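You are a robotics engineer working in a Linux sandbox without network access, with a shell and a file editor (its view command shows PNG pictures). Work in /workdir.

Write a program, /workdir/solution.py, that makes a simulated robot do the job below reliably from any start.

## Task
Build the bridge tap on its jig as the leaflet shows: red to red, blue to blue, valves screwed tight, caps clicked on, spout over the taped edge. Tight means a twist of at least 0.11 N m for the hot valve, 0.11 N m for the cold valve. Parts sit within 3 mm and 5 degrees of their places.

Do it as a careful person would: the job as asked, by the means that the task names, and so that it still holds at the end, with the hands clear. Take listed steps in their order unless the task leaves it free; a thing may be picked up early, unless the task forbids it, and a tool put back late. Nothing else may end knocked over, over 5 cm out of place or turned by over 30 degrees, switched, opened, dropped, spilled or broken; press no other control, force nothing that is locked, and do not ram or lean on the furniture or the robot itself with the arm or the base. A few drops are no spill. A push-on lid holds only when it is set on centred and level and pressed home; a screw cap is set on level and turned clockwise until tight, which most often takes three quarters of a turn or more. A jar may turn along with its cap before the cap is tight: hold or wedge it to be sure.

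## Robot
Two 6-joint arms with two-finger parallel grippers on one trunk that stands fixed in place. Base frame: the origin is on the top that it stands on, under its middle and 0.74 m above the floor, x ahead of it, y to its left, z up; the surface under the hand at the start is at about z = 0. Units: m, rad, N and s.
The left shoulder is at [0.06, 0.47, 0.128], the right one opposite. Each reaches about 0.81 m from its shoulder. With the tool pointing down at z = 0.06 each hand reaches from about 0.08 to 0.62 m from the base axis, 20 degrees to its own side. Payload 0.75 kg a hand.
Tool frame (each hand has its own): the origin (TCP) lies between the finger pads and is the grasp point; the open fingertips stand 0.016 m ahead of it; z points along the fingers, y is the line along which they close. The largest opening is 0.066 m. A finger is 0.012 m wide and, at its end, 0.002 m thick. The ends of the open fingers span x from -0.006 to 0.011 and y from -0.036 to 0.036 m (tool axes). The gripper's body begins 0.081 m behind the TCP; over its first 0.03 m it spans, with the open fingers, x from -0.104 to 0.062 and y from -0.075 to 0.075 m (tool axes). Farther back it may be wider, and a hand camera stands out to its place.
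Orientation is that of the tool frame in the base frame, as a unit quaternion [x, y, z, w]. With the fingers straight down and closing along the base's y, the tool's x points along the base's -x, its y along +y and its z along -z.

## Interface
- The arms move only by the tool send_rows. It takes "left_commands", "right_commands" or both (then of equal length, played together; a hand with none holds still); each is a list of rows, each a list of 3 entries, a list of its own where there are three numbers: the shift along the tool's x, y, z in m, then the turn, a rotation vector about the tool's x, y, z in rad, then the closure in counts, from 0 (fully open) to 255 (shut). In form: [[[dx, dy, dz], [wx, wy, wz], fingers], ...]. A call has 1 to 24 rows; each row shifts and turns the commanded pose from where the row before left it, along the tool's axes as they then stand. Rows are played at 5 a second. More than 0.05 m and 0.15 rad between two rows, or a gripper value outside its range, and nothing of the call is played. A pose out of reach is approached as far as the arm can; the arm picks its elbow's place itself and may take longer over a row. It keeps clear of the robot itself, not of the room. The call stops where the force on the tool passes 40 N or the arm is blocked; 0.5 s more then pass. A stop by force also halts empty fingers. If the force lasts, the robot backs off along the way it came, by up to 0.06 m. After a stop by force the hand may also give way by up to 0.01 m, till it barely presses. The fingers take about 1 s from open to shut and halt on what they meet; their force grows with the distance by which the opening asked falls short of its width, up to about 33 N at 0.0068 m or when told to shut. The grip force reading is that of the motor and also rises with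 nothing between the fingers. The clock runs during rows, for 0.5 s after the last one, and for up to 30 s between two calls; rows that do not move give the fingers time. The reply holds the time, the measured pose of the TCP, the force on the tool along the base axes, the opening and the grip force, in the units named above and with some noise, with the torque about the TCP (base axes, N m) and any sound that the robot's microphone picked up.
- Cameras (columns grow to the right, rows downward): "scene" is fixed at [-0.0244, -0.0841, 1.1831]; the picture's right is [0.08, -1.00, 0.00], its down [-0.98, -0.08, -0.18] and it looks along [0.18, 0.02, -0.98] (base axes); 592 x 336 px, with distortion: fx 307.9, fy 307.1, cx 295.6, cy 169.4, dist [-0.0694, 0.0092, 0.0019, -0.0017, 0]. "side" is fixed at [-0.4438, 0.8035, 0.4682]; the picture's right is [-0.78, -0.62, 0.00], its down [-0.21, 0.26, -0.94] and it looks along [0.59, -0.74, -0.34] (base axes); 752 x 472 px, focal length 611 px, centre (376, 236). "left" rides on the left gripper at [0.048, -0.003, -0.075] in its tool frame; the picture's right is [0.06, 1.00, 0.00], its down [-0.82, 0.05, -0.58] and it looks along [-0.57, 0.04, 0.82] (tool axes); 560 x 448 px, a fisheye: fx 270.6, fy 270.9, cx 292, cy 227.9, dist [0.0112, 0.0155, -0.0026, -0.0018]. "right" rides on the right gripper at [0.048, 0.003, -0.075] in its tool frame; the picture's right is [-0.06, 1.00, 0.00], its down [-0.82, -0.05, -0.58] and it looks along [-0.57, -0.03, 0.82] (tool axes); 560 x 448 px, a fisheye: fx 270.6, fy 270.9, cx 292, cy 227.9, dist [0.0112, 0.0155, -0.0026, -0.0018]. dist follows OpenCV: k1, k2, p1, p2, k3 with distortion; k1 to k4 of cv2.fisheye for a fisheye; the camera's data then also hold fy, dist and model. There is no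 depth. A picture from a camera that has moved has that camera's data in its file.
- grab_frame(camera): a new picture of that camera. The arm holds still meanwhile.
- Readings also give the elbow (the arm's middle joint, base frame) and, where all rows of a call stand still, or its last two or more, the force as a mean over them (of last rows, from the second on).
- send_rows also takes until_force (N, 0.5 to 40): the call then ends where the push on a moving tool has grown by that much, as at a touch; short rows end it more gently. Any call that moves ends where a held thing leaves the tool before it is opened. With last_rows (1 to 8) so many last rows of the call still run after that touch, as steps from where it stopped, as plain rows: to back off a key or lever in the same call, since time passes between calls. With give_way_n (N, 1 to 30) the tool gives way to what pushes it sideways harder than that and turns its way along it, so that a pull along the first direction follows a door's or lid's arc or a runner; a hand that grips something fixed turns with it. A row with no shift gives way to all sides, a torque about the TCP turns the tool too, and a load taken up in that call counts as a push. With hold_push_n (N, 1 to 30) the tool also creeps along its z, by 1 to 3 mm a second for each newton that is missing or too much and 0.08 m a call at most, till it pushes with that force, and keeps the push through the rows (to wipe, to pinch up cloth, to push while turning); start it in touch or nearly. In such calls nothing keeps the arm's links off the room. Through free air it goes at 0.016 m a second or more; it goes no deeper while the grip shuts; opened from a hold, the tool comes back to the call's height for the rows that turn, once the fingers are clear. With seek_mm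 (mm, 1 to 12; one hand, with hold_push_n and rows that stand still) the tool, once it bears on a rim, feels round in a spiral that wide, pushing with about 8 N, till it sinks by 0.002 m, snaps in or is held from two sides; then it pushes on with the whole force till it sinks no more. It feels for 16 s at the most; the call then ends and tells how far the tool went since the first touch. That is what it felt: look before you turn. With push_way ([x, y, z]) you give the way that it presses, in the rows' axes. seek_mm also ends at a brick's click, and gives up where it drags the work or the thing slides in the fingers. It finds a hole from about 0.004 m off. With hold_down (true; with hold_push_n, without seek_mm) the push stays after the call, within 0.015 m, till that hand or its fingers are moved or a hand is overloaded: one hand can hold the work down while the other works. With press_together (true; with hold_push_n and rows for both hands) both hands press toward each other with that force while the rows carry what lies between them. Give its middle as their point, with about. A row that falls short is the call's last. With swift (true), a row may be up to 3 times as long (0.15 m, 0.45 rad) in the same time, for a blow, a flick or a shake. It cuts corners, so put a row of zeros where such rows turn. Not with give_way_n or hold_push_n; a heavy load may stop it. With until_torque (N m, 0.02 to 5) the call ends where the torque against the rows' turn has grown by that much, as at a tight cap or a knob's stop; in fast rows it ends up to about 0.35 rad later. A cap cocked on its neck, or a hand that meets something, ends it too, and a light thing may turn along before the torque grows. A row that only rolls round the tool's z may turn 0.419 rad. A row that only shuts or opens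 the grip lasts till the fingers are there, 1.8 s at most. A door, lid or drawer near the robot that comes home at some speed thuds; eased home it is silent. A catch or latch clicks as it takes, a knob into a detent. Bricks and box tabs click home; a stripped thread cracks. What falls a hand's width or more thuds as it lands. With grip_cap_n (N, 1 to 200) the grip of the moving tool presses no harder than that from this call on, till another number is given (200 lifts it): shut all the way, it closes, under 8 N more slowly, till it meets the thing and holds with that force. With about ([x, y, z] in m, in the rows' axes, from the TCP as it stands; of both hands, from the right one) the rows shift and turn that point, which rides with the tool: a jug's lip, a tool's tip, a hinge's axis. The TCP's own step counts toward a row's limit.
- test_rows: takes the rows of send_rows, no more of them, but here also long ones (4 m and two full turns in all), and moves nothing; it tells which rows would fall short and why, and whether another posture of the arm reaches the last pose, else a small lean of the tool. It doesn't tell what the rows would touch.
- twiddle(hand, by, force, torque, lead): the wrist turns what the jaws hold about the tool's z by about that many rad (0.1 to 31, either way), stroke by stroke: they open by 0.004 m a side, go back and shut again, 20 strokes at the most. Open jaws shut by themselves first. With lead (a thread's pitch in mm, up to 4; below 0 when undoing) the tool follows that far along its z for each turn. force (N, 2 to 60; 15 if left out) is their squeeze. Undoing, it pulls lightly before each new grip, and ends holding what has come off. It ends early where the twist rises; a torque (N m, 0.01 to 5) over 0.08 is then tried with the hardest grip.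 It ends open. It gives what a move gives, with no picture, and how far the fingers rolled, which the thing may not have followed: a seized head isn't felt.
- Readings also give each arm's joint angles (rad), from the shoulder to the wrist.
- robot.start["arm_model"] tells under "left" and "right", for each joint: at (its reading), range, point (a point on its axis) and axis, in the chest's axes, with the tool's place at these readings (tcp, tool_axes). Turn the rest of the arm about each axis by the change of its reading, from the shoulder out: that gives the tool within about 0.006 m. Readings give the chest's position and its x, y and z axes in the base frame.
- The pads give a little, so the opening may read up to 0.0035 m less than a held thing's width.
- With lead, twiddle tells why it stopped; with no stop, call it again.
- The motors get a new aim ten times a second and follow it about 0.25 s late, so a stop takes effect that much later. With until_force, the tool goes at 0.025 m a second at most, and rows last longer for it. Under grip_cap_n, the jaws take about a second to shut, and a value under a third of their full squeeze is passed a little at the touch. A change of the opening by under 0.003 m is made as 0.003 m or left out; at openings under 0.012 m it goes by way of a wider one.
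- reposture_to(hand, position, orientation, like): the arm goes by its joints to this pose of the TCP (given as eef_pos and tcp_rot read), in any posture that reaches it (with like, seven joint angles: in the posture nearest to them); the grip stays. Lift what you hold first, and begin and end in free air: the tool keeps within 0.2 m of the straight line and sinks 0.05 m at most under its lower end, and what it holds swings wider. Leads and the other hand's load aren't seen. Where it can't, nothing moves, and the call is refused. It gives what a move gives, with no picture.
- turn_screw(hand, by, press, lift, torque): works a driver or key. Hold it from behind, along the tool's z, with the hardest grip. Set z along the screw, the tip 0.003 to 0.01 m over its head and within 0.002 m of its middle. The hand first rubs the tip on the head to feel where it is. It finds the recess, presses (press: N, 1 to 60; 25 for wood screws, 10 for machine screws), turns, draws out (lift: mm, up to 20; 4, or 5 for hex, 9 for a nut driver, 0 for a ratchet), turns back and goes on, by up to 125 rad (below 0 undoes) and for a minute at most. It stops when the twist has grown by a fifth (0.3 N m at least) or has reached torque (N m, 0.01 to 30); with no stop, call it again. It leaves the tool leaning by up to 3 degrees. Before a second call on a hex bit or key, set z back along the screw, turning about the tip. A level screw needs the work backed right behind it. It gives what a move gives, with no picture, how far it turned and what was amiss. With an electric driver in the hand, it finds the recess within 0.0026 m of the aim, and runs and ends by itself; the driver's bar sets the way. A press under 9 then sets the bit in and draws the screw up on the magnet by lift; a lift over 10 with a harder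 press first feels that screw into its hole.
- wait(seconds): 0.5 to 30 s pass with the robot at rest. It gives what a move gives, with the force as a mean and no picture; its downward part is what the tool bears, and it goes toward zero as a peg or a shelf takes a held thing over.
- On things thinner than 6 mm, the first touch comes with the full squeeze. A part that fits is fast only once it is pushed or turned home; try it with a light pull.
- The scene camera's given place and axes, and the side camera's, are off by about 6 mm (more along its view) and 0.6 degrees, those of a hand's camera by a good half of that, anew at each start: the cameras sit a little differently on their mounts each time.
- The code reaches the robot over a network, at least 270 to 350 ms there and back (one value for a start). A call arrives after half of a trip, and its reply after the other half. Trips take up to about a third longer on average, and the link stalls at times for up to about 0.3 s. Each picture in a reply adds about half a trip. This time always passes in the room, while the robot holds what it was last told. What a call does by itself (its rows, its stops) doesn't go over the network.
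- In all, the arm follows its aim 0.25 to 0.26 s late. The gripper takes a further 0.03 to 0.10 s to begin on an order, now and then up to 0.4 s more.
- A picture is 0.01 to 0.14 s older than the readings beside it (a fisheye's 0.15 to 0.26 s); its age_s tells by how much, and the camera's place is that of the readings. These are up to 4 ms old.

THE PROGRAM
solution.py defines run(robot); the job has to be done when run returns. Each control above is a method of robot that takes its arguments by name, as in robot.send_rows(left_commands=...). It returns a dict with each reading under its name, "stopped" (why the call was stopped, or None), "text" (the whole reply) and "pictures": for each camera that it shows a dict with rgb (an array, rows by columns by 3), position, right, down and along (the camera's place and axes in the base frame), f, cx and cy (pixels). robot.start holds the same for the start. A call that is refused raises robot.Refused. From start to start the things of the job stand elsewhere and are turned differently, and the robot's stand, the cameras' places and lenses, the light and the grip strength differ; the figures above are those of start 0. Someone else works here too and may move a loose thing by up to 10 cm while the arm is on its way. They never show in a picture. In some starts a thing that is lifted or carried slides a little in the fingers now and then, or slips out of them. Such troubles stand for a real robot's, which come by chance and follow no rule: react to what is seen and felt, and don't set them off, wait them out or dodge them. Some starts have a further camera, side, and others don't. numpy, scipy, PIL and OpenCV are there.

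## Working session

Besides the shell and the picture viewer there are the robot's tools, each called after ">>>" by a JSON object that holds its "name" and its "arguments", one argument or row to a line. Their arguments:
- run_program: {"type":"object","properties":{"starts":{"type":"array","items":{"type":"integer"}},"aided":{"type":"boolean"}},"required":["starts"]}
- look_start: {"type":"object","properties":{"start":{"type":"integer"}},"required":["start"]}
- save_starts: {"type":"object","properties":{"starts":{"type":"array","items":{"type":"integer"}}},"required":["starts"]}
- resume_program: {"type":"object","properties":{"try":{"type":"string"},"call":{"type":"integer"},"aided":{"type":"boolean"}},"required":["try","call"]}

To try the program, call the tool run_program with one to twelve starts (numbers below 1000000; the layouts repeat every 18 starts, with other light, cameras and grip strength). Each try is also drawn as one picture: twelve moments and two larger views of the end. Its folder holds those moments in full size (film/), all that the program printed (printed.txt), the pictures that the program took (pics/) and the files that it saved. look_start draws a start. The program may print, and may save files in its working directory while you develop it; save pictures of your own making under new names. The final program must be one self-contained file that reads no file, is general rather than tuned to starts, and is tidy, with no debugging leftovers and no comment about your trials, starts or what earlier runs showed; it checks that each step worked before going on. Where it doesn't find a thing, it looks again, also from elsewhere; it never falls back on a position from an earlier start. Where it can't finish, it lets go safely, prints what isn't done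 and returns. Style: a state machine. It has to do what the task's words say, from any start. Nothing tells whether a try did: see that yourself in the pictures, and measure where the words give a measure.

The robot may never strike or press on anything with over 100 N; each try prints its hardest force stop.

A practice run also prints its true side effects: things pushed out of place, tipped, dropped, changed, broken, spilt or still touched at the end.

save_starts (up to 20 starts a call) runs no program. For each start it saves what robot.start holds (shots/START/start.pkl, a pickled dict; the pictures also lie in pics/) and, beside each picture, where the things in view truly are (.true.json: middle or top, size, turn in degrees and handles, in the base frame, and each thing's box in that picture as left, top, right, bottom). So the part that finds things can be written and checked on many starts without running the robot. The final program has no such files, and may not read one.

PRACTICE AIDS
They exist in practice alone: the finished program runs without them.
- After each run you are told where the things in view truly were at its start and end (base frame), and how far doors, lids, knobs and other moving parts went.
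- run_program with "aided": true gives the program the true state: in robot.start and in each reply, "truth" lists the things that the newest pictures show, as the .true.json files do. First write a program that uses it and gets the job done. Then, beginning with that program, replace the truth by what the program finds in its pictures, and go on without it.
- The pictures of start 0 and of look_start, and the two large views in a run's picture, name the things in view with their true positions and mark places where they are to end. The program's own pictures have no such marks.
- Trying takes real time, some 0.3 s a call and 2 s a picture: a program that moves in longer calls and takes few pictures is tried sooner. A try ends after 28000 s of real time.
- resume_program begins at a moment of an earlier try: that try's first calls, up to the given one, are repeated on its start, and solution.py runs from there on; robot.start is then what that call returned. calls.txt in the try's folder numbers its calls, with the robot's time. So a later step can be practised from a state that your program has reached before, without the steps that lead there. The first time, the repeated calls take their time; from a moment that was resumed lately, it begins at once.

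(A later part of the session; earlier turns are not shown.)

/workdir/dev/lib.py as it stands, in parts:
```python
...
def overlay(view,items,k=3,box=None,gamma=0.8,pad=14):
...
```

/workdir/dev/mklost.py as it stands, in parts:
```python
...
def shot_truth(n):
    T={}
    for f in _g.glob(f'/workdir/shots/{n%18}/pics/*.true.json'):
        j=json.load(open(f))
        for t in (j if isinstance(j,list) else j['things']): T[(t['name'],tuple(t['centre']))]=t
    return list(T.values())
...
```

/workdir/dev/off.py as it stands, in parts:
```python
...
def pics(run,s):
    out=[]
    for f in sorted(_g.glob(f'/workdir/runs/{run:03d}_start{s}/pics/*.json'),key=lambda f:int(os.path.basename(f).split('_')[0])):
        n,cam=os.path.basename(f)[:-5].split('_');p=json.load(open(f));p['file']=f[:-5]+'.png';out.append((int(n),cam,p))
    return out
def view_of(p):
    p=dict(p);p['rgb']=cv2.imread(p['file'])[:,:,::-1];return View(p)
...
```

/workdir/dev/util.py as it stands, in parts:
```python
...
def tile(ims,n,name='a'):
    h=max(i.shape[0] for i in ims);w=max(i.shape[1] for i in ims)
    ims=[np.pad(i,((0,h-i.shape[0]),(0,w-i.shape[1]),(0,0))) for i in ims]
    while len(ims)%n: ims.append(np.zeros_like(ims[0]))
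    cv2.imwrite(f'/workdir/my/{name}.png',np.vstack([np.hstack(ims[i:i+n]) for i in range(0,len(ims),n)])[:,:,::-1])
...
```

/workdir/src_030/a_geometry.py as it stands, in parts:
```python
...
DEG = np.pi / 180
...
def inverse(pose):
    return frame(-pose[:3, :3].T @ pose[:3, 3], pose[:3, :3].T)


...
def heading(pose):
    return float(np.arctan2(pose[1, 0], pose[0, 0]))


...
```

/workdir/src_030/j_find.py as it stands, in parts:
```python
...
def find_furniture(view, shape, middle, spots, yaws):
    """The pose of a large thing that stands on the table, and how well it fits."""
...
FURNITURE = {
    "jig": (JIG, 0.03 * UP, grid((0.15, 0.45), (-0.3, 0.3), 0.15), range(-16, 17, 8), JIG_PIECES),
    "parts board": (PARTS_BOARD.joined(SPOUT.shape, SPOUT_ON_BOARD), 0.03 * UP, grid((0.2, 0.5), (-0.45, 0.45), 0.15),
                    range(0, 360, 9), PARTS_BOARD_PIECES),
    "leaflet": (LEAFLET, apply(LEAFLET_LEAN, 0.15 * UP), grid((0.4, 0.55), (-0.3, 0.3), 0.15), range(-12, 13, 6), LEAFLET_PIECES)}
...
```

>>> {"name": "run_program", "arguments": {
  "starts": [126,127,128,129,130,131,132,133,134,135,136,137]
}}

```text
start 126: the program ran to its end; ended at 1583 s after 700 calls; force stops 0; side effects: none; picture: runs/030_start126/film.png
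truly, at the start (base frame, m): tap body middle [0.386, 0.35, 0.061], turned -87.0 degrees; base flange middle [0.139, 0.264, 0.008], turned 154.0 degrees; valve shroud middle [0.065, 0.078, 0.012], turned 46.0 degrees; cross handle middle [0.169, -0.023, 0.008], turned 148.0 degrees; base flange middle [0.144, 0.162, 0.008], turned -130.0 degrees; valve shroud middle [0.416, 0.004, 0.012], turned -153.0 degrees; cross handle middle [0.035, -0.281, 0.008], turned -93.0 degrees; bearing ring middle [0.082, 0.352, 0.005], turned -122.0 degrees; swan-neck spout middle [0.23, -0.311, 0.116], turned -97.0 degrees; hot valve middle [0.408, -0.157, 0.01], turned 30.0 degrees; red index cap middle [0.455, -0.379, 0.007], turned -109.0 degrees; cold valve middle [0.181, 0.065, 0.01], turned -98.0 degrees; blue index cap middle [0.427, 0.063, 0.007], turned -105.0 degrees; parts board middle [0.255, -0.259, 0.025], turned -97.0 degrees; leaflet middle [0.601, 0.118, 0.133], turned -88.0 degrees
truly, at the end (base frame, m): tap body middle [0.29, 0.05, 0.107], turned -90.0 degrees; base flange middle [0.29, 0.14, 0.038], turned 168.0 degrees; valve shroud middle [0.29, 0.139, 0.153], turned 75.0 degrees; cross handle middle [0.29, 0.14, 0.172], turned 180.0 degrees; base flange middle [0.29, -0.04, 0.038], turned -120.0 degrees; valve shroud middle [0.29, -0.04, 0.153], turned 15.0 degrees; cross handle middle [0.29, -0.04, 0.172], turned 0.0 degrees; bearing ring middle [0.29, 0.049, 0.136], turned 28.0 degrees; swan-neck spout middle [0.233, 0.049, 0.235], turned -90.0 degrees; hot valve middle [0.29, 0.14, 0.156], turned -147.0 degrees; red index cap middle [0.29, 0.14, 0.187], turned -47.0 degrees; cold valve middle [0.29, -0.04, 0.156], turned 166.0 degrees; blue index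 cap middle [0.29, -0.04, 0.187], turned -122.0 degrees; parts board middle [0.255, -0.26, 0.025], turned -98.0 degrees
tap body: the left arm did not arrive (stopped in row 14 (left hand): the held thing left the tool; the commanded pose is now the measured one)
valve shroud (blue): the right arm did not arrive (stopped in row 6 (right hand): the held thing left the tool; the commanded pose is now the measured one)

start 127: the program ran to its end; ended at 1431 s after 638 calls; force stops 0; side effects: none; picture: runs/030_start127/film.png
truly, at the start (base frame, m): tap body middle [0.278, 0.263, 0.061], turned -105.0 degrees; base flange middle [0.094, 0.309, 0.008], turned -166.0 degrees; valve shroud middle [0.379, -0.091, 0.012], turned -111.0 degrees; cross handle middle [0.023, -0.287, 0.008], turned -113.0 degrees; base flange middle [0.11, 0.228, 0.008], turned 43.0 degrees; valve shroud middle [0.403, 0.275, 0.012], turned -37.0 degrees; cross handle middle [0.169, -0.352, 0.008], turned -167.0 degrees; bearing ring middle [0.015, 0.127, 0.005], turned -149.0 degrees; swan-neck spout middle [0.312, -0.395, 0.116], turned -90.0 degrees; hot valve middle [0.367, -0.17, 0.01], turned -177.0 degrees; red index cap middle [0.134, 0.035, 0.007], turned 23.0 degrees; cold valve middle [0.423, -0.485, 0.01], turned 175.0 degrees; blue index cap middle [0.139, -0.287, 0.007], turned 44.0 degrees; parts board middle [0.33, -0.34, 0.025], turned -90.0 degrees
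truly, at the end (base frame, m): tap body middle [0.24, -0.05, 0.107], turned -90.0 degrees; base flange middle [0.24, 0.04, 0.038], turned -96.0 degrees; valve shroud middle [0.24, -0.141, 0.153], turned -95.0 degrees; cross handle middle [0.24, 0.04, 0.172], turned 8.0 degrees; base flange middle [0.24, -0.14, 0.038], turned 27.0 degrees; valve shroud middle [0.241, 0.04, 0.153], turned -66.0 degrees; cross handle middle [0.24, -0.14, 0.172], turned 89.0 degrees; bearing ring middle [0.24, -0.051, 0.136], turned 165.0 degrees; swan-neck spout middle [0.183, -0.052, 0.235], turned -89.0 degrees; hot valve middle [0.24, 0.04, 0.156], turned -45.0 degrees; red index cap middle [0.24, 0.04, 0.187], turned -5.0 degrees; cold valve middle [0.24, -0.14, 0.156], turned 179.0 degrees; blue index cap middle [0.24, -0.14, 0.187], turned 173.0 degrees; parts board middle [0.33, -0.34, 0.025], turned -90.0 degrees; mug middle [0.6, -0.65, 0.048], turned -160.0 degrees
base flange (blue): the part is not where it was

start 128: the program ran to its end; ended at 1383 s after 640 calls; force stops 0; side effects: none; picture: runs/030_start128/film.png
truly, at the start (base frame, m): tap body middle [0.299, 0.418, 0.061], turned 7.0 degrees; base flange middle [0.149, 0.098, 0.008], turned 16.0 degrees; valve shroud middle [0.393, 0.205, 0.012], turned -146.0 degrees; cross handle middle [0.328, -0.259, 0.008], turned 163.0 degrees; base flange middle [0.228, 0.306, 0.008], turned 111.0 degrees; valve shroud middle [0.473, 0.037, 0.012], turned -166.0 degrees; cross handle middle [0.181, -0.323, 0.008], turned 11.0 degrees; bearing ring middle [0.053, -0.069, 0.005], turned 114.0 degrees; swan-neck spout middle [0.482, -0.342, 0.116], turned -100.0 degrees; hot valve middle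 [0.476, -0.048, 0.01], turned -101.0 degrees; red index cap middle [0.238, 0.014, 0.007], turned -167.0 degrees; cold valve middle [0.236, -0.092, 0.01], turned -114.0 degrees; blue index cap middle [0.199, -0.246, 0.007], turned -78.0 degrees; parts board middle [0.51, -0.291, 0.025], turned -100.0 degrees; leaflet middle [0.637, 0.172, 0.133], turned -98.0 degrees
truly, at the end (base frame, m): tap body middle [0.34, -0.001, 0.107], turned -90.0 degrees; base flange middle [0.34, -0.09, 0.038], turned -14.0 degrees; valve shroud middle [0.341, 0.089, 0.153], turned -129.0 degrees; cross handle middle [0.34, 0.089, 0.172], turned -90.0 degrees; base flange middle [0.34, 0.09, 0.038], turned 111.0 degrees; valve shroud middle [0.34, -0.09, 0.153], turned 166.0 degrees; cross handle middle [0.34, -0.09, 0.172], turned -90.0 degrees; bearing ring middle [0.34, -0.001, 0.136], turned 70.0 degrees; swan-neck spout middle [0.283, 0.0, 0.235], turned -91.0 degrees; hot valve middle [0.34, 0.089, 0.156], turned 153.0 degrees; red index cap middle [0.34, 0.089, 0.187], turned -167.0 degrees; cold valve middle [0.34, -0.091, 0.156], turned 165.0 degrees; blue index cap middle [0.34, -0.091, 0.187], turned -93.0 degrees; parts board middle [0.51, -0.291, 0.025], turned -100.0 degrees

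start 129: the program ran to its end; ended at 1383 s after 615 calls; force stops 0; side effects: none; picture: runs/030_start129/film.png
truly, at the start (base frame, m): tap body middle [0.163, 0.297, 0.061], turned 8.0 degrees; base flange middle [0.433, 0.072, 0.008], turned 41.0 degrees; valve shroud middle [0.293, 0.459, 0.012], turned 138.0 degrees; cross handle middle [0.245, -0.148, 0.008], turned 45.0 degrees; base flange middle [0.35, 0.369, 0.008], turned 18.0 degrees; valve shroud middle [0.091, 0.229, 0.012], turned 157.0 degrees; cross handle middle [0.059, -0.149, 0.008], turned 20.0 degrees; bearing ring middle [0.131, -0.007, 0.005], turned 8.0 degrees; swan-neck spout middle [0.36, -0.239, 0.116], turned -88.0 degrees; hot valve middle [0.119, 0.016, 0.011], turned 110.0 degrees; red index cap middle [0.175, -0.056, 0.007], turned -157.0 degrees; cold valve middle [0.565, -0.22, 0.01], turned 95.0 degrees; blue index cap middle [0.252, -0.306, 0.007], turned 144.0 degrees; parts board middle [0.376, -0.183, 0.025], turned -87.0 degrees; leaflet middle [0.599, 0.083, 0.133], turned -88.0 degrees
truly, at the end (base frame, m): tap body middle [0.29, 0.1, 0.107], turned -90.0 degrees; base flange middle [0.29, 0.01, 0.038], turned 24.0 degrees; valve shroud middle [0.29, 0.19, 0.153], turned 91.0 degrees; cross handle middle [0.29, 0.19, 0.172], turned 90.0 degrees; base flange middle [0.29, 0.19, 0.038], turned -11.0 degrees; valve shroud middle [0.29, 0.01, 0.153], turned 35.0 degrees; cross handle middle [0.29, 0.01, 0.172], turned -3.0 degrees; bearing ring middle [0.29, 0.1, 0.136], turned -7.0 degrees; swan-neck spout middle [0.233, 0.1, 0.235], turned -90.0 degrees; hot valve middle [0.29, 0.19, 0.156], turned -134.0 degrees; red index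 cap middle [0.29, 0.19, 0.187], turned -118.0 degrees; cold valve middle [0.29, 0.01, 0.156], turned -127.0 degrees; blue index cap middle [0.29, 0.01, 0.187], turned 99.0 degrees

start 130: the program ran to its end; ended at 1489 s after 672 calls; force stops 0; side effects: none; picture: runs/030_start130/film.png
truly, at the start (base frame, m): tap body middle [0.305, 0.384, 0.061], turned -97.0 degrees; base flange middle [-0.018, 0.186, 0.008], turned -119.0 degrees; valve shroud middle [0.143, -0.003, 0.012], turned -143.0 degrees; cross handle middle [0.221, -0.193, 0.008], turned 163.0 degrees; base flange middle [0.411, 0.173, 0.008], turned 45.0 degrees; valve shroud middle [0.084, 0.118, 0.012], turned 130.0 degrees; cross handle middle [0.211, -0.318, 0.008], turned -24.0 degrees; bearing ring middle [0.403, 0.271, 0.005], turned 90.0 degrees; swan-neck spout middle [0.382, -0.29, 0.116], turned -94.0 degrees; hot valve middle [0.52, -0.307, 0.01], turned -166.0 degrees; red index cap middle [0.445, 0.024, 0.007], turned -148.0 degrees; cold valve middle [0.403, -0.065, 0.01], turned 111.0 degrees; blue index cap middle [0.046, -0.087, 0.007], turned -146.0 degrees; parts board middle [0.404, -0.236, 0.025], turned -94.0 degrees; leaflet middle [0.583, 0.193, 0.133], turned -90.0 degrees; mug middle [0.65, -0.55, 0.048], turned -160.0 degrees
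truly, at the end (base frame, m): tap body middle [0.29, 0.05, 0.107], turned -90.0 degrees; base flange middle [0.29, 0.14, 0.038], turned -75.0 degrees; valve shroud middle [0.291, -0.04, 0.153], turned -159.0 degrees; cross handle middle [0.29, 0.14, 0.172], turned -179.0 degrees; base flange middle [0.29, -0.04, 0.038], turned 1.0 degrees; valve shroud middle [0.29, 0.139, 0.153], turned 162.0 degrees; cross handle middle [0.29, -0.04, 0.172], turned 90.0 degrees; bearing ring middle [0.29, 0.05, 0.136], turned 60.0 degrees; swan-neck spout middle [0.234, 0.048, 0.235], turned -88.0 degrees; hot valve middle [0.29, 0.14, 0.156], turned -164.0 degrees; red index cap middle [0.29, 0.14, 0.187], turned -167.0 degrees; cold valve middle [0.29, -0.04, 0.156], turned 59.0 degrees; blue index cap middle [0.29, -0.04, 0.187], turned -177.0 degrees; parts board middle [0.405, -0.236, 0.025], turned -94.0 degrees
base flange (red): the left arm did not arrive (it fell short)
base flange (red): the part is not between the fingers
tap body: the part is not between the fingers
tap body: the part is not between the fingers
valve (blue): the part is not where it was

start 131: the program ran to its end; ended at 1414 s after 661 calls; force stops 0; side effects: none; picture: runs/030_start131/film.png
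truly, at the start (base frame, m): tap body middle [0.495, 0.411, 0.061], turned 6.0 degrees; base flange middle [0.169, 0.021, 0.008], turned -9.0 degrees; valve shroud middle [0.119, 0.168, 0.012], turned -61.0 degrees; cross handle middle [0.285, -0.265, 0.008], turned -92.0 degrees; base flange middle [0.232, 0.2, 0.008], turned 26.0 degrees; valve shroud middle [0.295, 0.341, 0.012], turned 160.0 degrees; cross handle middle [0.076, -0.196, 0.008], turned -154.0 degrees; bearing ring middle [0.198, 0.092, 0.005], turned -53.0 degrees; swan-neck spout middle [0.395, -0.336, 0.116], turned -94.0 degrees; hot valve middle [0.478, -0.44, 0.01], turned 14.0 degrees; red index cap middle [0.199, -0.288, 0.007], turned 0.0 degrees; cold valve middle [0.237, -0.08, 0.01], turned 32.0 degrees; blue index cap middle [0.442, 0.084, 0.007], turned -135.0 degrees; parts board middle [0.416, -0.282, 0.025], turned -93.0 degrees; leaflet middle [0.654, 0.035, 0.133], turned -92.0 degrees
truly, at the end (base frame, m): tap body middle [0.34, 0.0, 0.107], turned -90.0 degrees; base flange middle [0.34, -0.09, 0.038], turned -81.0 degrees; valve shroud middle [0.34, -0.09, 0.153], turned -91.0 degrees; cross handle middle [0.34, -0.09, 0.172], turned 89.0 degrees; base flange middle [0.34, 0.09, 0.038], turned 14.0 degrees; valve shroud middle [0.34, 0.089, 0.153], turned 130.0 degrees; cross handle middle [0.34, 0.09, 0.172], turned 179.0 degrees; bearing ring middle [0.34, 0.0, 0.136], turned -53.0 degrees; swan-neck spout middle [0.283, -0.001, 0.235], turned -89.0 degrees; hot valve middle [0.34, 0.09, 0.156], turned 176.0 degrees; red index cap middle [0.34, 0.09, 0.187], turned 126.0 degrees; cold valve middle [0.34, -0.09, 0.156], turned 165.0 degrees; blue index cap middle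 [0.34, -0.09, 0.187], turned -62.0 degrees; parts board middle [0.415, -0.282, 0.025], turned -94.0 degrees
base flange (blue): the part is not where it was

start 132: the program ran to its end; ended at 1137 s after 548 calls; force stops 0; side effects: none; picture: runs/030_start132/film.png
truly, at the start (base frame, m): tap body middle [0.29, 0.417, 0.061], turned 169.0 degrees; base flange middle [0.402, 0.248, 0.008], turned 144.0 degrees; valve shroud middle [0.229, 0.303, 0.012], turned 107.0 degrees; cross handle middle [0.166, -0.157, 0.008], turned 166.0 degrees; base flange middle [0.429, 0.084, 0.008], turned 83.0 degrees; valve shroud middle [0.169, 0.009, 0.012], turned 103.0 degrees; cross handle middle [0.375, -0.409, 0.008], turned -106.0 degrees; bearing ring middle [0.17, -0.06, 0.005], turned -23.0 degrees; swan-neck spout middle [0.382, -0.299, 0.116], turned -92.0 degrees; hot valve middle [0.417, -0.011, 0.01], turned 169.0 degrees; red index cap middle [0.152, -0.313, 0.007], turned -133.0 degrees; cold valve middle [0.27, -0.327, 0.01], turned 64.0 degrees; blue index cap middle [0.164, 0.111, 0.007], turned 140.0 degrees; parts board middle [0.402, -0.244, 0.025], turned -92.0 degrees; leaflet middle [0.604, -0.015, 0.133], turned -91.0 degrees
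truly, at the end (base frame, m): tap body middle [0.29, 0.05, 0.107], turned -90.0 degrees; base flange middle [0.29, 0.14, 0.038], turned 100.0 degrees; valve shroud middle [0.29, 0.139, 0.153], turned 92.0 degrees; cross handle middle [0.29, 0.139, 0.172], turned -180.0 degrees; base flange middle [0.29, -0.04, 0.038], turned 37.0 degrees; valve shroud middle [0.289, -0.04, 0.153], turned 88.0 degrees; cross handle middle [0.29, -0.04, 0.172], turned -90.0 degrees; bearing ring middle [0.29, 0.05, 0.136], turned 68.0 degrees; swan-neck spout middle [0.233, 0.049, 0.235], turned -89.0 degrees; hot valve middle [0.29, 0.14, 0.156], turned 57.0 degrees; red index cap middle [0.29, 0.14, 0.187], turned 28.0 degrees; cold valve middle [0.29, -0.04, 0.156], turned 33.0 degrees; blue index cap middle [0.29, -0.04, 0.187], turned 128.0 degrees; parts board middle [0.402, -0.245, 0.025], turned -92.0 degrees
valve (red): the part does not sit right

start 133: the program ran to its end; ended at 119 s after 29 calls; force stops 0; side effects: none; picture: runs/030_start133/film.png
truly, at the start (base frame, m): tap body middle [0.025, 0.21, 0.061], turned -72.0 degrees; base flange middle [0.354, 0.161, 0.008], turned 49.0 degrees; valve shroud middle [0.247, 0.16, 0.012], turned 109.0 degrees; cross handle middle [0.229, -0.377, 0.008], turned 107.0 degrees; base flange middle [0.198, 0.264, 0.008], turned -114.0 degrees; valve shroud middle [0.151, -0.03, 0.012], turned -144.0 degrees; cross handle middle [0.387, -0.116, 0.008], turned 171.0 degrees; bearing ring middle [0.422, 0.056, 0.005], turned -44.0 degrees; swan-neck spout middle [0.393, -0.411, 0.116], turned -100.0 degrees; hot valve middle [0.396, -0.208, 0.01], turned -11.0 degrees; red index cap middle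 [0.193, -0.187, 0.007], turned 93.0 degrees; cold valve middle [0.432, -0.033, 0.01], turned 63.0 degrees; blue index cap middle [0.084, 0.039, 0.007], turned 145.0 degrees; parts board middle [0.42, -0.36, 0.025], turned -99.0 degrees; mug middle [0.65, -0.65, 0.048], turned -160.0 degrees
truly, at the end (base frame, m): tap body middle [0.025, 0.21, 0.061], turned -72.0 degrees; base flange middle [0.354, 0.161, 0.008], turned 49.0 degrees; valve shroud middle [0.247, 0.16, 0.012], turned 109.0 degrees; cross handle middle [0.229, -0.377, 0.008], turned 107.0 degrees; base flange middle [0.198, 0.264, 0.008], turned -114.0 degrees; valve shroud middle [0.151, -0.03, 0.012], turned -144.0 degrees; cross handle middle [0.387, -0.116, 0.008], turned 171.0 degrees; bearing ring middle [0.422, 0.056, 0.005], turned -44.0 degrees; swan-neck spout middle [0.393, -0.411, 0.116], turned -100.0 degrees; hot valve middle [0.396, -0.208, 0.01], turned -11.0 degrees; red index cap middle [0.193, -0.187, 0.007], turned 93.0 degrees; cold valve middle [0.432, -0.033, 0.01], turned 63.0 degrees; blue index cap middle [0.084, 0.039, 0.007], turned 145.0 degrees; parts board middle [0.42, -0.36, 0.025], turned -99.0 degrees
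base flange (red): the jig, the parts board or the leaflet is not to be seen
base flange (red): the jig, the parts board or the leaflet is not to be seen
base flange (red): the jig, the parts board or the leaflet is not to be seen
base flange (red): the jig, the parts board or the leaflet is not to be seen
base flange (red): the jig, the parts board or the leaflet is not to be seen
base flange (red): the jig, the parts board or the leaflet is not to be seen
base flange (red): the jig, the parts board or the leaflet is not to be seen
base flange (red): the jig, the parts board or the leaflet is not to be seen
base flange (red): the jig, the parts board or the leaflet is not to be seen
Not done: base flange (red), base flange (blue), tap body, valve (red), valve (blue), valve shroud (red), valve shroud (blue), cross handle (red), cross handle (blue), index cap (red), index cap (blue), bearing ring, spout

start 134: the program ran to its end; ended at 1597 s after 706 calls; force stops 0; side effects: none; picture: runs/030_start134/film.png
truly, at the start (base frame, m): tap body middle [0.405, 0.318, 0.061], turned 81.0 degrees; base flange middle [0.304, 0.253, 0.008], turned 159.0 degrees; valve shroud middle [0.128, 0.035, 0.012], turned -178.0 degrees; cross handle middle [0.138, -0.222, 0.008], turned 78.0 degrees; base flange middle [0.146, 0.142, 0.008], turned -101.0 degrees; valve shroud middle [0.146, -0.026, 0.012], turned -153.0 degrees; cross handle middle [0.03, -0.264, 0.008], turned -163.0 degrees; bearing ring middle [0.123, -0.099, 0.005], turned 92.0 degrees; swan-neck spout middle [0.378, -0.392, 0.116], turned -89.0 degrees; hot valve middle [0.211, -0.092, 0.01], turned -98.0 degrees; red index cap middle [0.337, -0.195, 0.007], turned 11.0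 degrees; cold valve middle [0.441, -0.172, 0.01], turned -136.0 degrees; blue index cap middle [0.207, -0.22, 0.007], turned 144.0 degrees; parts board middle [0.395, -0.337, 0.025], turned -89.0 degrees
truly, at the end (base frame, m): tap body middle [0.29, 0.0, 0.107], turned -90.0 degrees; base flange middle [0.29, 0.09, 0.038], turned 14.0 degrees; valve shroud middle [0.291, 0.089, 0.153], turned -164.0 degrees; cross handle middle [0.29, 0.089, 0.172], turned 178.0 degrees; base flange middle [0.29, -0.09, 0.038], turned -116.0 degrees; valve shroud middle [0.291, -0.09, 0.153], turned -167.0 degrees; cross handle middle [0.29, -0.09, 0.172], turned 0.0 degrees; bearing ring middle [0.29, -0.001, 0.136], turned 77.0 degrees; swan-neck spout middle [0.233, -0.002, 0.235], turned -89.0 degrees; hot valve middle [0.29, 0.09, 0.156], turned 78.0 degrees; red index cap middle [0.29, 0.09, 0.187], turned -38.0 degrees; cold valve middle [0.29, -0.09, 0.156], turned 162.0 degrees; blue index cap middle [0.29, -0.09, 0.187], turned 127.0 degrees; parts board middle [0.394, -0.337, 0.025], turned -89.0 degrees
base flange (red): the part is not where it was

start 135: the program ran to its end; ended at 1193 s after 566 calls; force stops 0; side effects: none; picture: runs/030_start135/film.png
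truly, at the start (base frame, m): tap body middle [0.312, 0.455, 0.061], turned -85.0 degrees; base flange middle [0.091, 0.061, 0.008], turned 21.0 degrees; valve shroud middle [0.353, 0.188, 0.012], turned 109.0 degrees; cross handle middle [0.457, -0.05, 0.008], turned 100.0 degrees; base flange middle [0.451, 0.166, 0.008], turned -58.0 degrees; valve shroud middle [0.189, 0.036, 0.012], turned 102.0 degrees; cross handle middle [0.153, -0.058, 0.008], turned 100.0 degrees; bearing ring middle [0.484, 0.083, 0.005], turned -82.0 degrees; swan-neck spout middle [0.391, -0.324, 0.116], turned -86.0 degrees; hot valve middle [0.425, -0.488, 0.01], turned -107.0 degrees; red index cap middle [0.274, -0.331, 0.007], turned 141.0 degrees; cold valve middle [0.095, -0.141, 0.01], turned -55.0 degrees; blue index cap middle [0.164, 0.088, 0.007], turned 56.0 degrees; parts board middle [0.405, -0.268, 0.025], turned -86.0 degrees; leaflet middle [0.653, -0.043, 0.133], turned -91.0 degrees
truly, at the end (base frame, m): tap body middle [0.34, -0.001, 0.107], turned -90.0 degrees; base flange middle [0.34, -0.09, 0.038], turned 17.0 degrees; valve shroud middle [0.34, 0.089, 0.153], turned -10.0 degrees; cross handle middle [0.34, 0.089, 0.172], turned 180.0 degrees; base flange middle [0.34, 0.09, 0.038], turned -88.0 degrees; valve shroud middle [0.34, -0.09, 0.153], turned 77.0 degrees; cross handle middle [0.34, -0.09, 0.172], turned 90.0 degrees; bearing ring middle [0.34, -0.001, 0.136], turned -97.0 degrees; swan-neck spout middle [0.283, -0.001, 0.235], turned -89.0 degrees; hot valve middle [0.34, 0.089, 0.156], turned 170.0 degrees; red index cap middle [0.34, 0.089, 0.187], turned -85.0 degrees; cold valve middle [0.34, -0.091, 0.156], turned -86.0 degrees;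 blue index cap middle [0.34, -0.091, 0.187], turned 41.0 degrees; parts board middle [0.404, -0.268, 0.025], turned -87.0 degrees
valve shroud (blue): the part is not between the fingers

start 136: the program ran to its end; ended at 1310 s after 614 calls; force stops 0; side effects: none; picture: runs/030_start136/film.png
truly, at the start (base frame, m): tap body middle [0.339, 0.333, 0.061], turned -169.0 degrees; base flange middle [0.444, 0.087, 0.008], turned -141.0 degrees; valve shroud middle [0.165, 0.036, 0.012], turned 16.0 degrees; cross handle middle [0.392, -0.002, 0.008], turned -93.0 degrees; base flange middle [0.106, 0.332, 0.008], turned 137.0 degrees; valve shroud middle [0.222, 0.426, 0.012], turned -169.0 degrees; cross handle middle [0.094, -0.256, 0.008], turned -99.0 degrees; bearing ring middle [0.444, 0.197, 0.005], turned -99.0 degrees; swan-neck spout middle [0.333, -0.289, 0.116], turned -92.0 degrees; hot valve middle [0.559, -0.201, 0.01], turned -98.0 degrees; red index cap middle [0.199, -0.233, 0.007], turned 115.0 degrees; cold valve middle [0.443, -0.088, 0.01], turned -156.0 degrees; blue index cap middle [0.141, -0.121, 0.007], turned 158.0 degrees; parts board middle [0.353, -0.235, 0.025], turned -92.0 degrees; leaflet middle [0.611, 0.085, 0.133], turned -91.0 degrees
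truly, at the end (base frame, m): tap body middle [0.29, 0.05, 0.107], turned -90.0 degrees; base flange middle [0.29, -0.04, 0.038], turned -158.0 degrees; valve shroud middle [0.291, -0.04, 0.153], turned 30.0 degrees; cross handle middle [0.29, 0.14, 0.172], turned 179.0 degrees; base flange middle [0.29, 0.14, 0.038], turned 151.0 degrees; valve shroud middle [0.29, 0.14, 0.153], turned 39.0 degrees; cross handle middle [0.29, -0.04, 0.172], turned 0.0 degrees; bearing ring middle [0.29, 0.049, 0.136], turned -113.0 degrees; swan-neck spout middle [0.233, 0.049, 0.235], turned -90.0 degrees; hot valve middle [0.29, 0.14, 0.156], turned -108.0 degrees; red index cap middle [0.29, 0.14, 0.187], turned 137.0 degrees; cold valve middle [0.29, -0.04, 0.156], turned -60.0 degrees; blue index cap middle [0.29, -0.04, 0.187], turned 137.0 degrees; parts board middle [0.353, -0.235, 0.025], turned -93.0 degrees
valve (red): the part is not where it was

start 137: the program ran to its end; ended at 1184 s after 572 calls; force stops 1, the hardest at 45 N; side effects: none; picture: runs/030_start137/film.png
truly, at the start (base frame, m): tap body middle [0.416, 0.396, 0.061], turned -111.0 degrees; base flange middle [0.478, 0.045, 0.008], turned -19.0 degrees; valve shroud middle [0.237, 0.2, 0.012], turned 12.0 degrees; cross handle middle [0.244, -0.214, 0.008], turned -116.0 degrees; base flange middle [0.226, 0.35, 0.008], turned 146.0 degrees; valve shroud middle [0.156, 0.002, 0.012], turned -7.0 degrees; cross handle middle [0.298, -0.304, 0.008], turned -107.0 degrees; bearing ring middle [0.225, 0.07, 0.005], turned -168.0 degrees; swan-neck spout middle [0.424, -0.361, 0.116], turned -85.0 degrees; hot valve middle [0.244, -0.407, 0.01], turned -120.0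 degrees; red index cap middle [0.086, -0.245, 0.007], turned 134.0 degrees; cold valve middle [0.238, -0.023, 0.01], turned -44.0 degrees; blue index cap middle [0.12, -0.061, 0.007], turned 173.0 degrees; parts board middle [0.437, -0.304, 0.025], turned -85.0 degrees
truly, at the end (base frame, m): tap body middle [0.34, 0.0, 0.107], turned -90.0 degrees; base flange middle [0.34, -0.09, 0.038], turned -51.0 degrees; valve shroud middle [0.34, 0.09, 0.153], turned 28.0 degrees; cross handle middle [0.34, 0.09, 0.172], turned -90.0 degrees; base flange middle [0.34, 0.09, 0.038], turned 134.0 degrees; valve shroud middle [0.34, -0.09, 0.153], turned -22.0 degrees; cross handle middle [0.34, -0.09, 0.172], turned -180.0 degrees; bearing ring middle [0.34, 0.0, 0.136], turned 163.0 degrees; swan-neck spout middle [0.283, 0.0, 0.235], turned -90.0 degrees; hot valve middle [0.34, 0.09, 0.156], turned 169.0 degrees; red index cap middle [0.34, 0.09, 0.187], turned -136.0 degrees; cold valve middle [0.34, -0.09, 0.156], turned 124.0 degrees; blue index cap middle [0.34, -0.09, 0.187], turned 140.0 degrees; parts board middle [0.436, -0.304, 0.025], turned -85.0 degrees
```

```bash
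cd /workdir/dev && cat > v7.py <<'EOF'
from off import *
L=pics(30,133);ims=[]
for n,c,p in [x for x in L if x[1]=='scene'][1:3]:
    v=view_of(p);items=[]
    for k in FURNITURE:
        pose,score=find_furniture(v,*FURNITURE[k][:4]);print(n,k,round(score,2),pose[:2,3],round(heading(pose)/DEG));items.append((FURNITURE[k][0],inverse(v.pose)@pose))
    ims.append(overlay(v,items,2,[0,0,592,336]))
tile(ims,1)
for t in shot_truth(133):
    if t['name'] in('leaflet','parts board'): print(t['name'],t['centre'],t['yaw'])
EOF
OMP_NUM_THREADS=1 python3 v7.py
```

```text
4 jig 0.83 [ 0.295 -0.053] 0
4 parts board 0.47 [ 0.587 -0.007] 149
4 leaflet 0.99 [0.503 0.049] -1
8 jig 0.83 [ 0.295 -0.053] 0
8 parts board 0.45 [ 0.557 -0.099] -174
8 leaflet 0.99 [0.502 0.049] -1
parts board [0.42, -0.36, 0.025] -99.0
leaflet [0.591, 0.051, 0.133] -91.0
```

View /workdir/my/a.png

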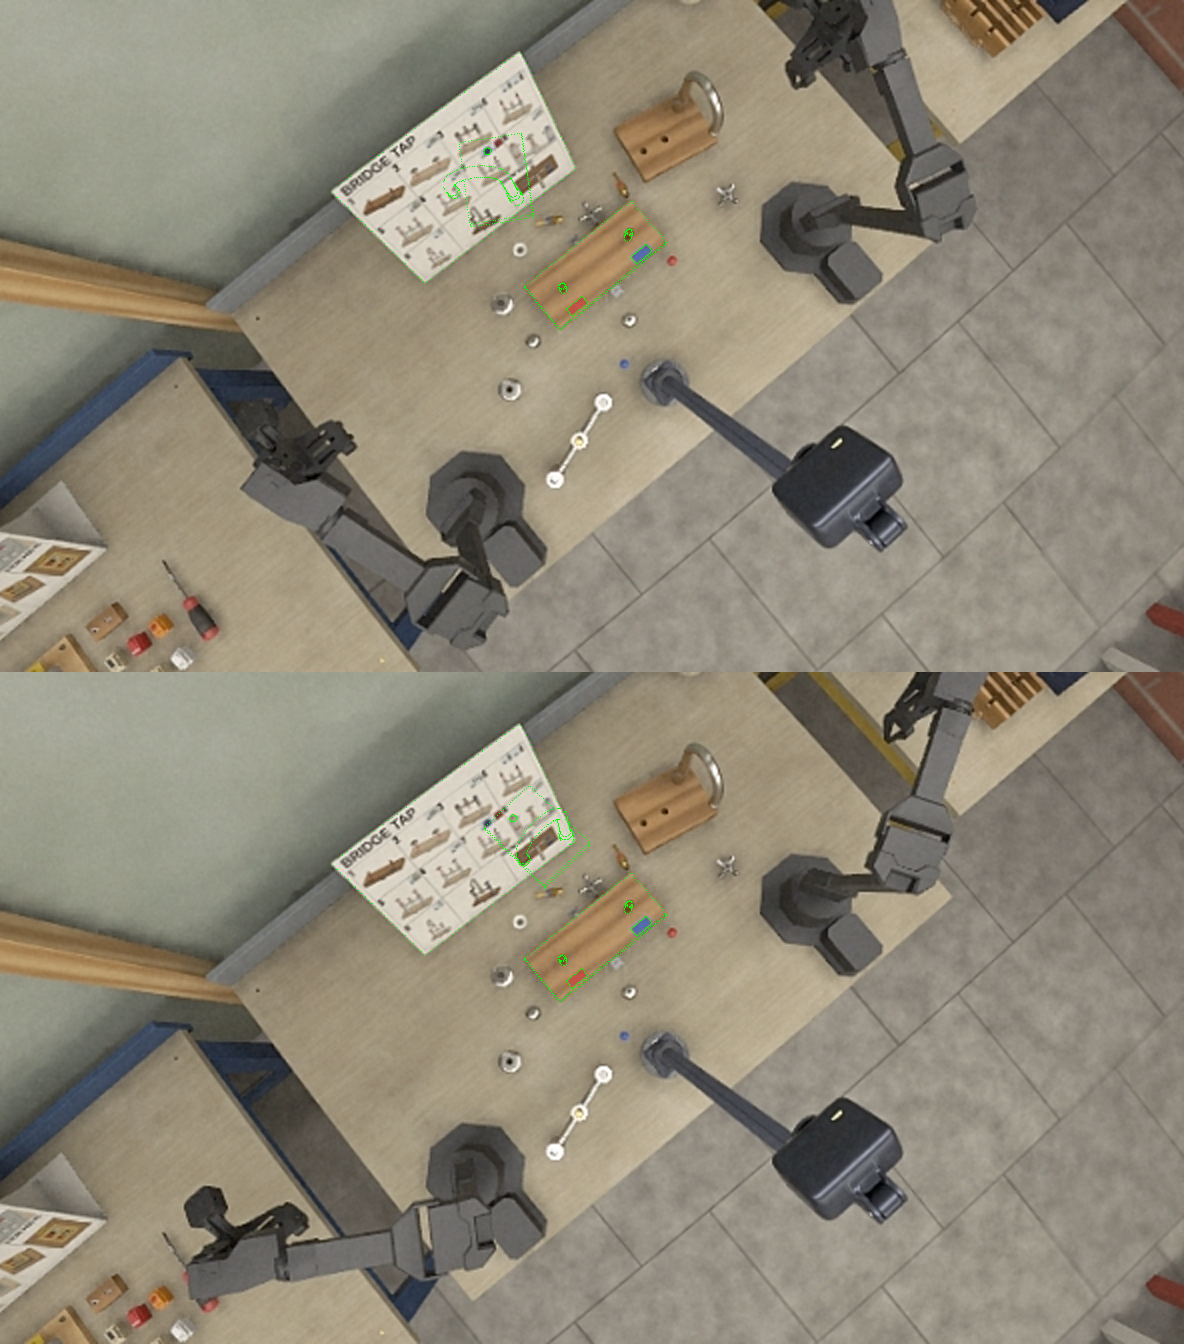

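```bash
cd /workdir && cat src/j_find.py && cat dev/v7.py
```

```text
# ---------------------------------------------------------------- finding things whose place is not known

DOUBTFUL, LIKELY, SURE = 0.5, 0.62, 0.8
BRASS_TINT = 0.1
TABLE_SPOTS = grid((-0.06, 0.66), (-0.56, 0.56), 0.02)


def scan(view, shape, poses, middle, reach, screens=()):
    """Slides a shape over its level from each pose (base frame), by up to the reach; gives scores with poses, best first."""
    back, eye, hits = inverse(view.pose), view.pose[:3, 3], []
    for pose in poses:
        old = apply(pose, middle) - eye
        for score, slid in slide_shape(view, shape, back @ pose, reach * view.focal[0] / length(old), 1, screens):
            new = apply(view.pose @ slid, middle) - eye
            hits.append((score, frame(new * old[2] / new[2] - old) @ pose))
    return sorted(hits, key=lambda hit: -hit[0])


def find_furniture(view, shape, middle, spots, yaws):
    """The pose of a large thing that stands on the table, and how well it fits."""
    poses = [frame(spot) @ about_z(yaw * DEG) for spot in spots for yaw in yaws]
    near = [pose @ about_z(yaw * DEG) for _, pose in scan(view, shape, poses, middle, 0.09)[:8] for yaw in (-4, -2, 0, 2, 4)]
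    fits = [fit_shape(view, shape, inverse(view.pose) @ pose, spread([20, 20, 10], [0.7, 0.7, 4]))
            for _, pose in scan(view, shape, near, middle, 0.025)[:6]]
    fit = max(fits, key=lambda fit: fit.score * min(fit.count / 100, 1))
    pose = view.pose @ fit.pose
    return shift(*pose[:2, 3]) @ about_z(heading(pose)), fit.score


FURNITURE = {
    "jig": (JIG, 0.03 * UP, grid((0.15, 0.45), (-0.3, 0.3), 0.15), range(-16, 17, 8), JIG_PIECES),
    "parts board": (PARTS_BOARD.joined(SPOUT.shape, SPOUT_ON_BOARD), 0.03 * UP, grid((0.2, 0.5), (-0.45, 0.45), 0.15),
                    range(0, 360, 9), PARTS_BOARD_PIECES),
    "leaflet": (LEAFLET, apply(LEAFLET_LEAN, 0.15 * UP), grid((0.4, 0.55), (-0.3, 0.3), 0.15), range(-12, 13, 6), LEAFLET_PIECES)}
BOARDS = ("jig", "parts board")
CLEAR_WAY = turn((0, -8 * DEG, 0)) @ UP
VIEW_TURNS = np.array([tool_pose((0, 0, 0), yaw * DEG, tilt * DEG) for yaw in range(0, 360, 20) for tilt in range(-30, 51, 10)])


def in_the_open(room, points, eyes, without):
    """Whether nothing of the room stands between each point and the eye."""
    shares = np.linspace(0.15, 1, 26)[:, None] ** 2
    line = points[..., None, :] + shares * (eyes - points)[..., None, :]
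    return room.gaps(np.dstack([line, np.zeros(line.shape[:2])]), without, 0.01) > 0


def viewpoints(hand, point, distance, slant, without):
    """Tool poses from which the camera sees a point past the fingers, at about that slant from above, with their prices."""
    poses = np.vstack([VIEW_TURNS] * 3)
    ways = poses[:, :3, :3] @ CLEAR_WAY
    scales = np.repeat([1.0, 0.82, 1.2], len(VIEW_TURNS))
    eyes = point - distance * scales[:, None] * ways
    poses[:, :3, 3] = eyes - poses[:, :3, :3] @ hand.mount[:3, 3]
    joints = hand.joints_for(poses)
    good = np.nonzero(joint_margin(joints) > 0.06)[0]
    gaps = hand.gaps(joints[good], FULL_OPENING)
    prices = (4 * np.square(np.arccos(-ways[good, 2]) - slant) + 0.5 * (scales[good] != 1) + 3 * np.exp(-gaps / 0.012)
              + 0.8 * np.linalg.norm((joints[good] - hand.joints) * JOINT_SWEEP, axis=1)
              + 3 * ~in_the_open(hand.room, point, eyes[good], without))
    return [(price, hand, poses[i]) for price, i, gap in zip(prices, good, gaps) if gap > 0.012]


def shown(view, room, spots, without):
    """Which spots a picture shows well enough to find a part there."""
    eye = view.pose[:3, 3]
    ways = spots - eye
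    clear = (np.linalg.norm(ways, axis=1) < 0.43) & (unit(ways)[:, 2] < -0.6)
    for offset in grid((-0.02, 0.02), (-0.02, 0.02), 0.04):
        clear &= view.shows(spots + offset)
    clear[clear] = in_the_open(room, spots[clear] + 0.01 * UP, eye, without)
    return clear


def ignore_known(view, room, furniture):
    """Leaves a picture only those sharp pixels that nothing known accounts for; of a board's slab only the edges count."""
    solids = []
    for owner, pieces in room.things.items():
        for back, half, is_round in pieces[owner in ("table", *BOARDS):]:
            x, y, z = half / MM + 4
            solids.append(tube(x, -z, z, inverse(back), pitch=50) if is_round
                          else prism(rectangle(0, 0, 2 * x, 2 * y), -z, z, inverse(back), weights=(0, 0, 0)))
    rows, columns = np.nonzero(view.sharp)
    rays = view.ray(np.column_stack([columns, rows]))
    view.sharp[rows, columns] = ~Shape(solids).hides(apply(view.pose, rays), view.pose[:3, 3])
    for name in BOARDS:
        contour = Contour(view, FURNITURE[name][0], inverse(view.pose) @ furniture[name])
        for pixel, point in zip(np.rint(contour.pixels).astype(int).tolist(), apply(furniture[name], contour.points)):
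            cv2.circle(view.sharp, pixel, int(0.005 / view.pixel_size(point)) + 1, 0, -1)


def busy_spots(view, spots, height):
    """Those spots over which the picture has the most edges at that height, no two of them close together."""
    pixels = view.pixels_of(spots + height * UP)
    levels = view.sample(cv2.blur(view.sharp, (21, 21)), pixels[None])[0] * view.sees(pixels)
    chosen = []
    for i in np.argsort(-levels)[:np.count_nonzero(levels > 0.15)]:
        if all(length(pixels[i] - pixels[k]) > 26 for k in chosen):
            chosen.append(i)
    return spots[chosen]


def sharp_shares(view, shape, pose):
    """The shares of sharp pixels within a shape's outline and in a band round it, where a larger thing would have many."""
    outside = np.ones(view.sharp.shape, np.uint8)
    cv2.fillConvexPoly(outside, cv2.convexHull(np.rint(Contour(view, shape, pose).pixels).astype(np.int32)), 0)
    distance = cv2.distanceTransform(outside, cv2.DIST_L2, 3)
    return float(view.sharp[distance < 1].mean()), float(view.sharp[(distance > 3) & (distance < 8)].mean())


def all_round(view, kind, pose):
    """How well the edges agree on all sides of a part, with the weakest third counted anew; a corner of a board fails this."""
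    contour = Contour(view, kind.shape, pose, view.screens)
    offsets, level = contour.nearest_edges(view, 1.5)
    x, y = (contour.pixels - view.project(apply(pose, kind.middle))).T
    sectors = (np.arctan2(y, x) // (30 * DEG)).astype(int) % 12
    sums = np.bincount(sectors, level * np.exp(-0.5 * np.square(offsets / 0.7)), 12)
    means = np.sort(sums / np.maximum(np.bincount(sectors, minlength=12), 1))
    return means.mean() + means[:4].mean()


def band_contrast(view, pose):
    """Above 0 where the body has its red and its blue band at the ends where this pose has them."""
    return view.tint(apply(pose, BODY.mark)) - view.tint(apply(pose @ about_z(np.pi), BODY.mark))


def appraise(view, part, stray):
    """A part fitted anew, with its colour, and with a merit of about 1 where it is plain to see."""
    kind = part.kind
    pose, fit = sight_resting(view, part, stray)
    if kind is CAP and kind.toppled(pose):
        pose, fit = right_way_up(view, Part(kind, pose), fit)
    if fit.count < 20:
        return Part(kind, pose, None, 0.0)
    within, clutter = sharp_shares(view, kind.shape, fit.pose)
    merit, colour = fit.score / kind.clarity - 0.7 * clutter * (kind is not SPOUT), None
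    if kind in SMALL_KINDS:
        merit *= min(within / 0.3, 1)
        if kind.toppled(pose) and not upside_down(pose):
            merit = merit - 0.1 if kind.symmetry else min(merit, all_round(view, kind, fit.pose))
    if kind is BODY:
        contrast = band_contrast(view, pose)
        merit, pose = merit + 2 * min(abs(contrast), 0.15) - 0.2, pose @ about_z(np.pi * (contrast < 0))
    elif kind.mark is not None:
        tint = view.tint(apply(pose, kind.mark)) - BRASS_TINT * (kind is VALVE)
        merit, colour = merit * min(abs(tint) / 0.12, 1), "red" if tint > 0 else "blue"
    return Part(kind, pose, colour, merit)


def find_parts(view, spots, kinds, lost, least=DOUBTFUL):
    """The parts that a picture seems to show on these spots, the surest first; the one that was lost may have toppled."""
    found = []
    for kind, stance in ((kind, stance) for kind in kinds for stance in kind.stances
                         if lost and kind is lost.kind or not kind.toppled(stance)):
        hits = []
        for spot in busy_spots(view, spots, apply(stance, kind.middle)[2]) if len(spots) else ():
            size = view.pixel_size(spot)
            poses = [frame(spot) @ about_z(yaw) @ stance for yaw in kind.headings(stance, max(3 * size, 0.003))]
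            hits += scan(view, kind.shape, poses, kind.middle, 24 * size, view.screens)[:2]
        for score, pose in sorted(hits, key=lambda hit: -hit[0])[:10]:
            part = Part(kind, pose)
            if score > 0.6 * kind.clarity and np.linalg.norm((spots - part.middle)[:, :2], axis=1).min() < 0.022:
                found.append(appraise(view, part, 2 * view.pixel_size(part.middle) / MM))
    best = []
    for part in sorted(found, key=lambda part: -part.merit):
        if part.merit > least and not any(map(part.clashes, best)):
            best.append(part)
    return best


def find_standing_spout(view, board, any_way):
    """The spout on the peg of its board, turned as it is handed out or else any way that fits."""
    peg = frame((board @ SPOUT_ON_BOARD)[:3, 3])
    poses = [peg @ about_z(yaw * DEG) @ inverse(peg) @ board @ SPOUT_ON_BOARD for yaw in range(0, 360, 10)]
    return max((appraise(view, Part(SPOUT, pose), 3) for pose in poses), key=lambda part: part.merit) if any_way \
        else Part(SPOUT, poses[0])


def resting_spots(hands, levels):
    """Spots that a hand can reach on those levels of the table and the boards."""
    spots = np.vstack([TABLE_SPOTS + level * UP for level in levels])
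    reach = np.min([np.linalg.norm((spots - hand.linkage.shoulder)[:, :2], axis=1) for hand in hands], axis=0)
    room = hands[0].room
    loose = ["table", *(owner for owner in room.things if isinstance(owner, Part))]
    below, low, high = (room.gaps(np.column_stack([spots + height * UP, np.zeros(len(spots))])[:, None], loose)
                        for height in (-0.002, 0.01, 0.05))
    return spots[(reach < 0.68) & (np.minimum(low, high) > 0.004) & ((below < 0) | (spots[:, 2] == 0))]
from off import *
L=pics(30,133);ims=[]
for n,c,p in [x for x in L if x[1]=='scene'][1:3]:
    v=view_of(p);items=[]
    for k in FURNITURE:
        pose,score=find_furniture(v,*FURNITURE[k][:4]);print(n,k,round(score,2),pose[:2,3],round(heading(pose)/DEG));items.append((FURNITURE[k][0],inverse(v.pose)@pose))
    ims.append(overlay(v,items,2,[0,0,592,336]))
tile(ims,1)
for t in shot_truth(133):
    if t['name'] in('leaflet','parts board'): print(t['name'],t['centre'],t['yaw'])
```

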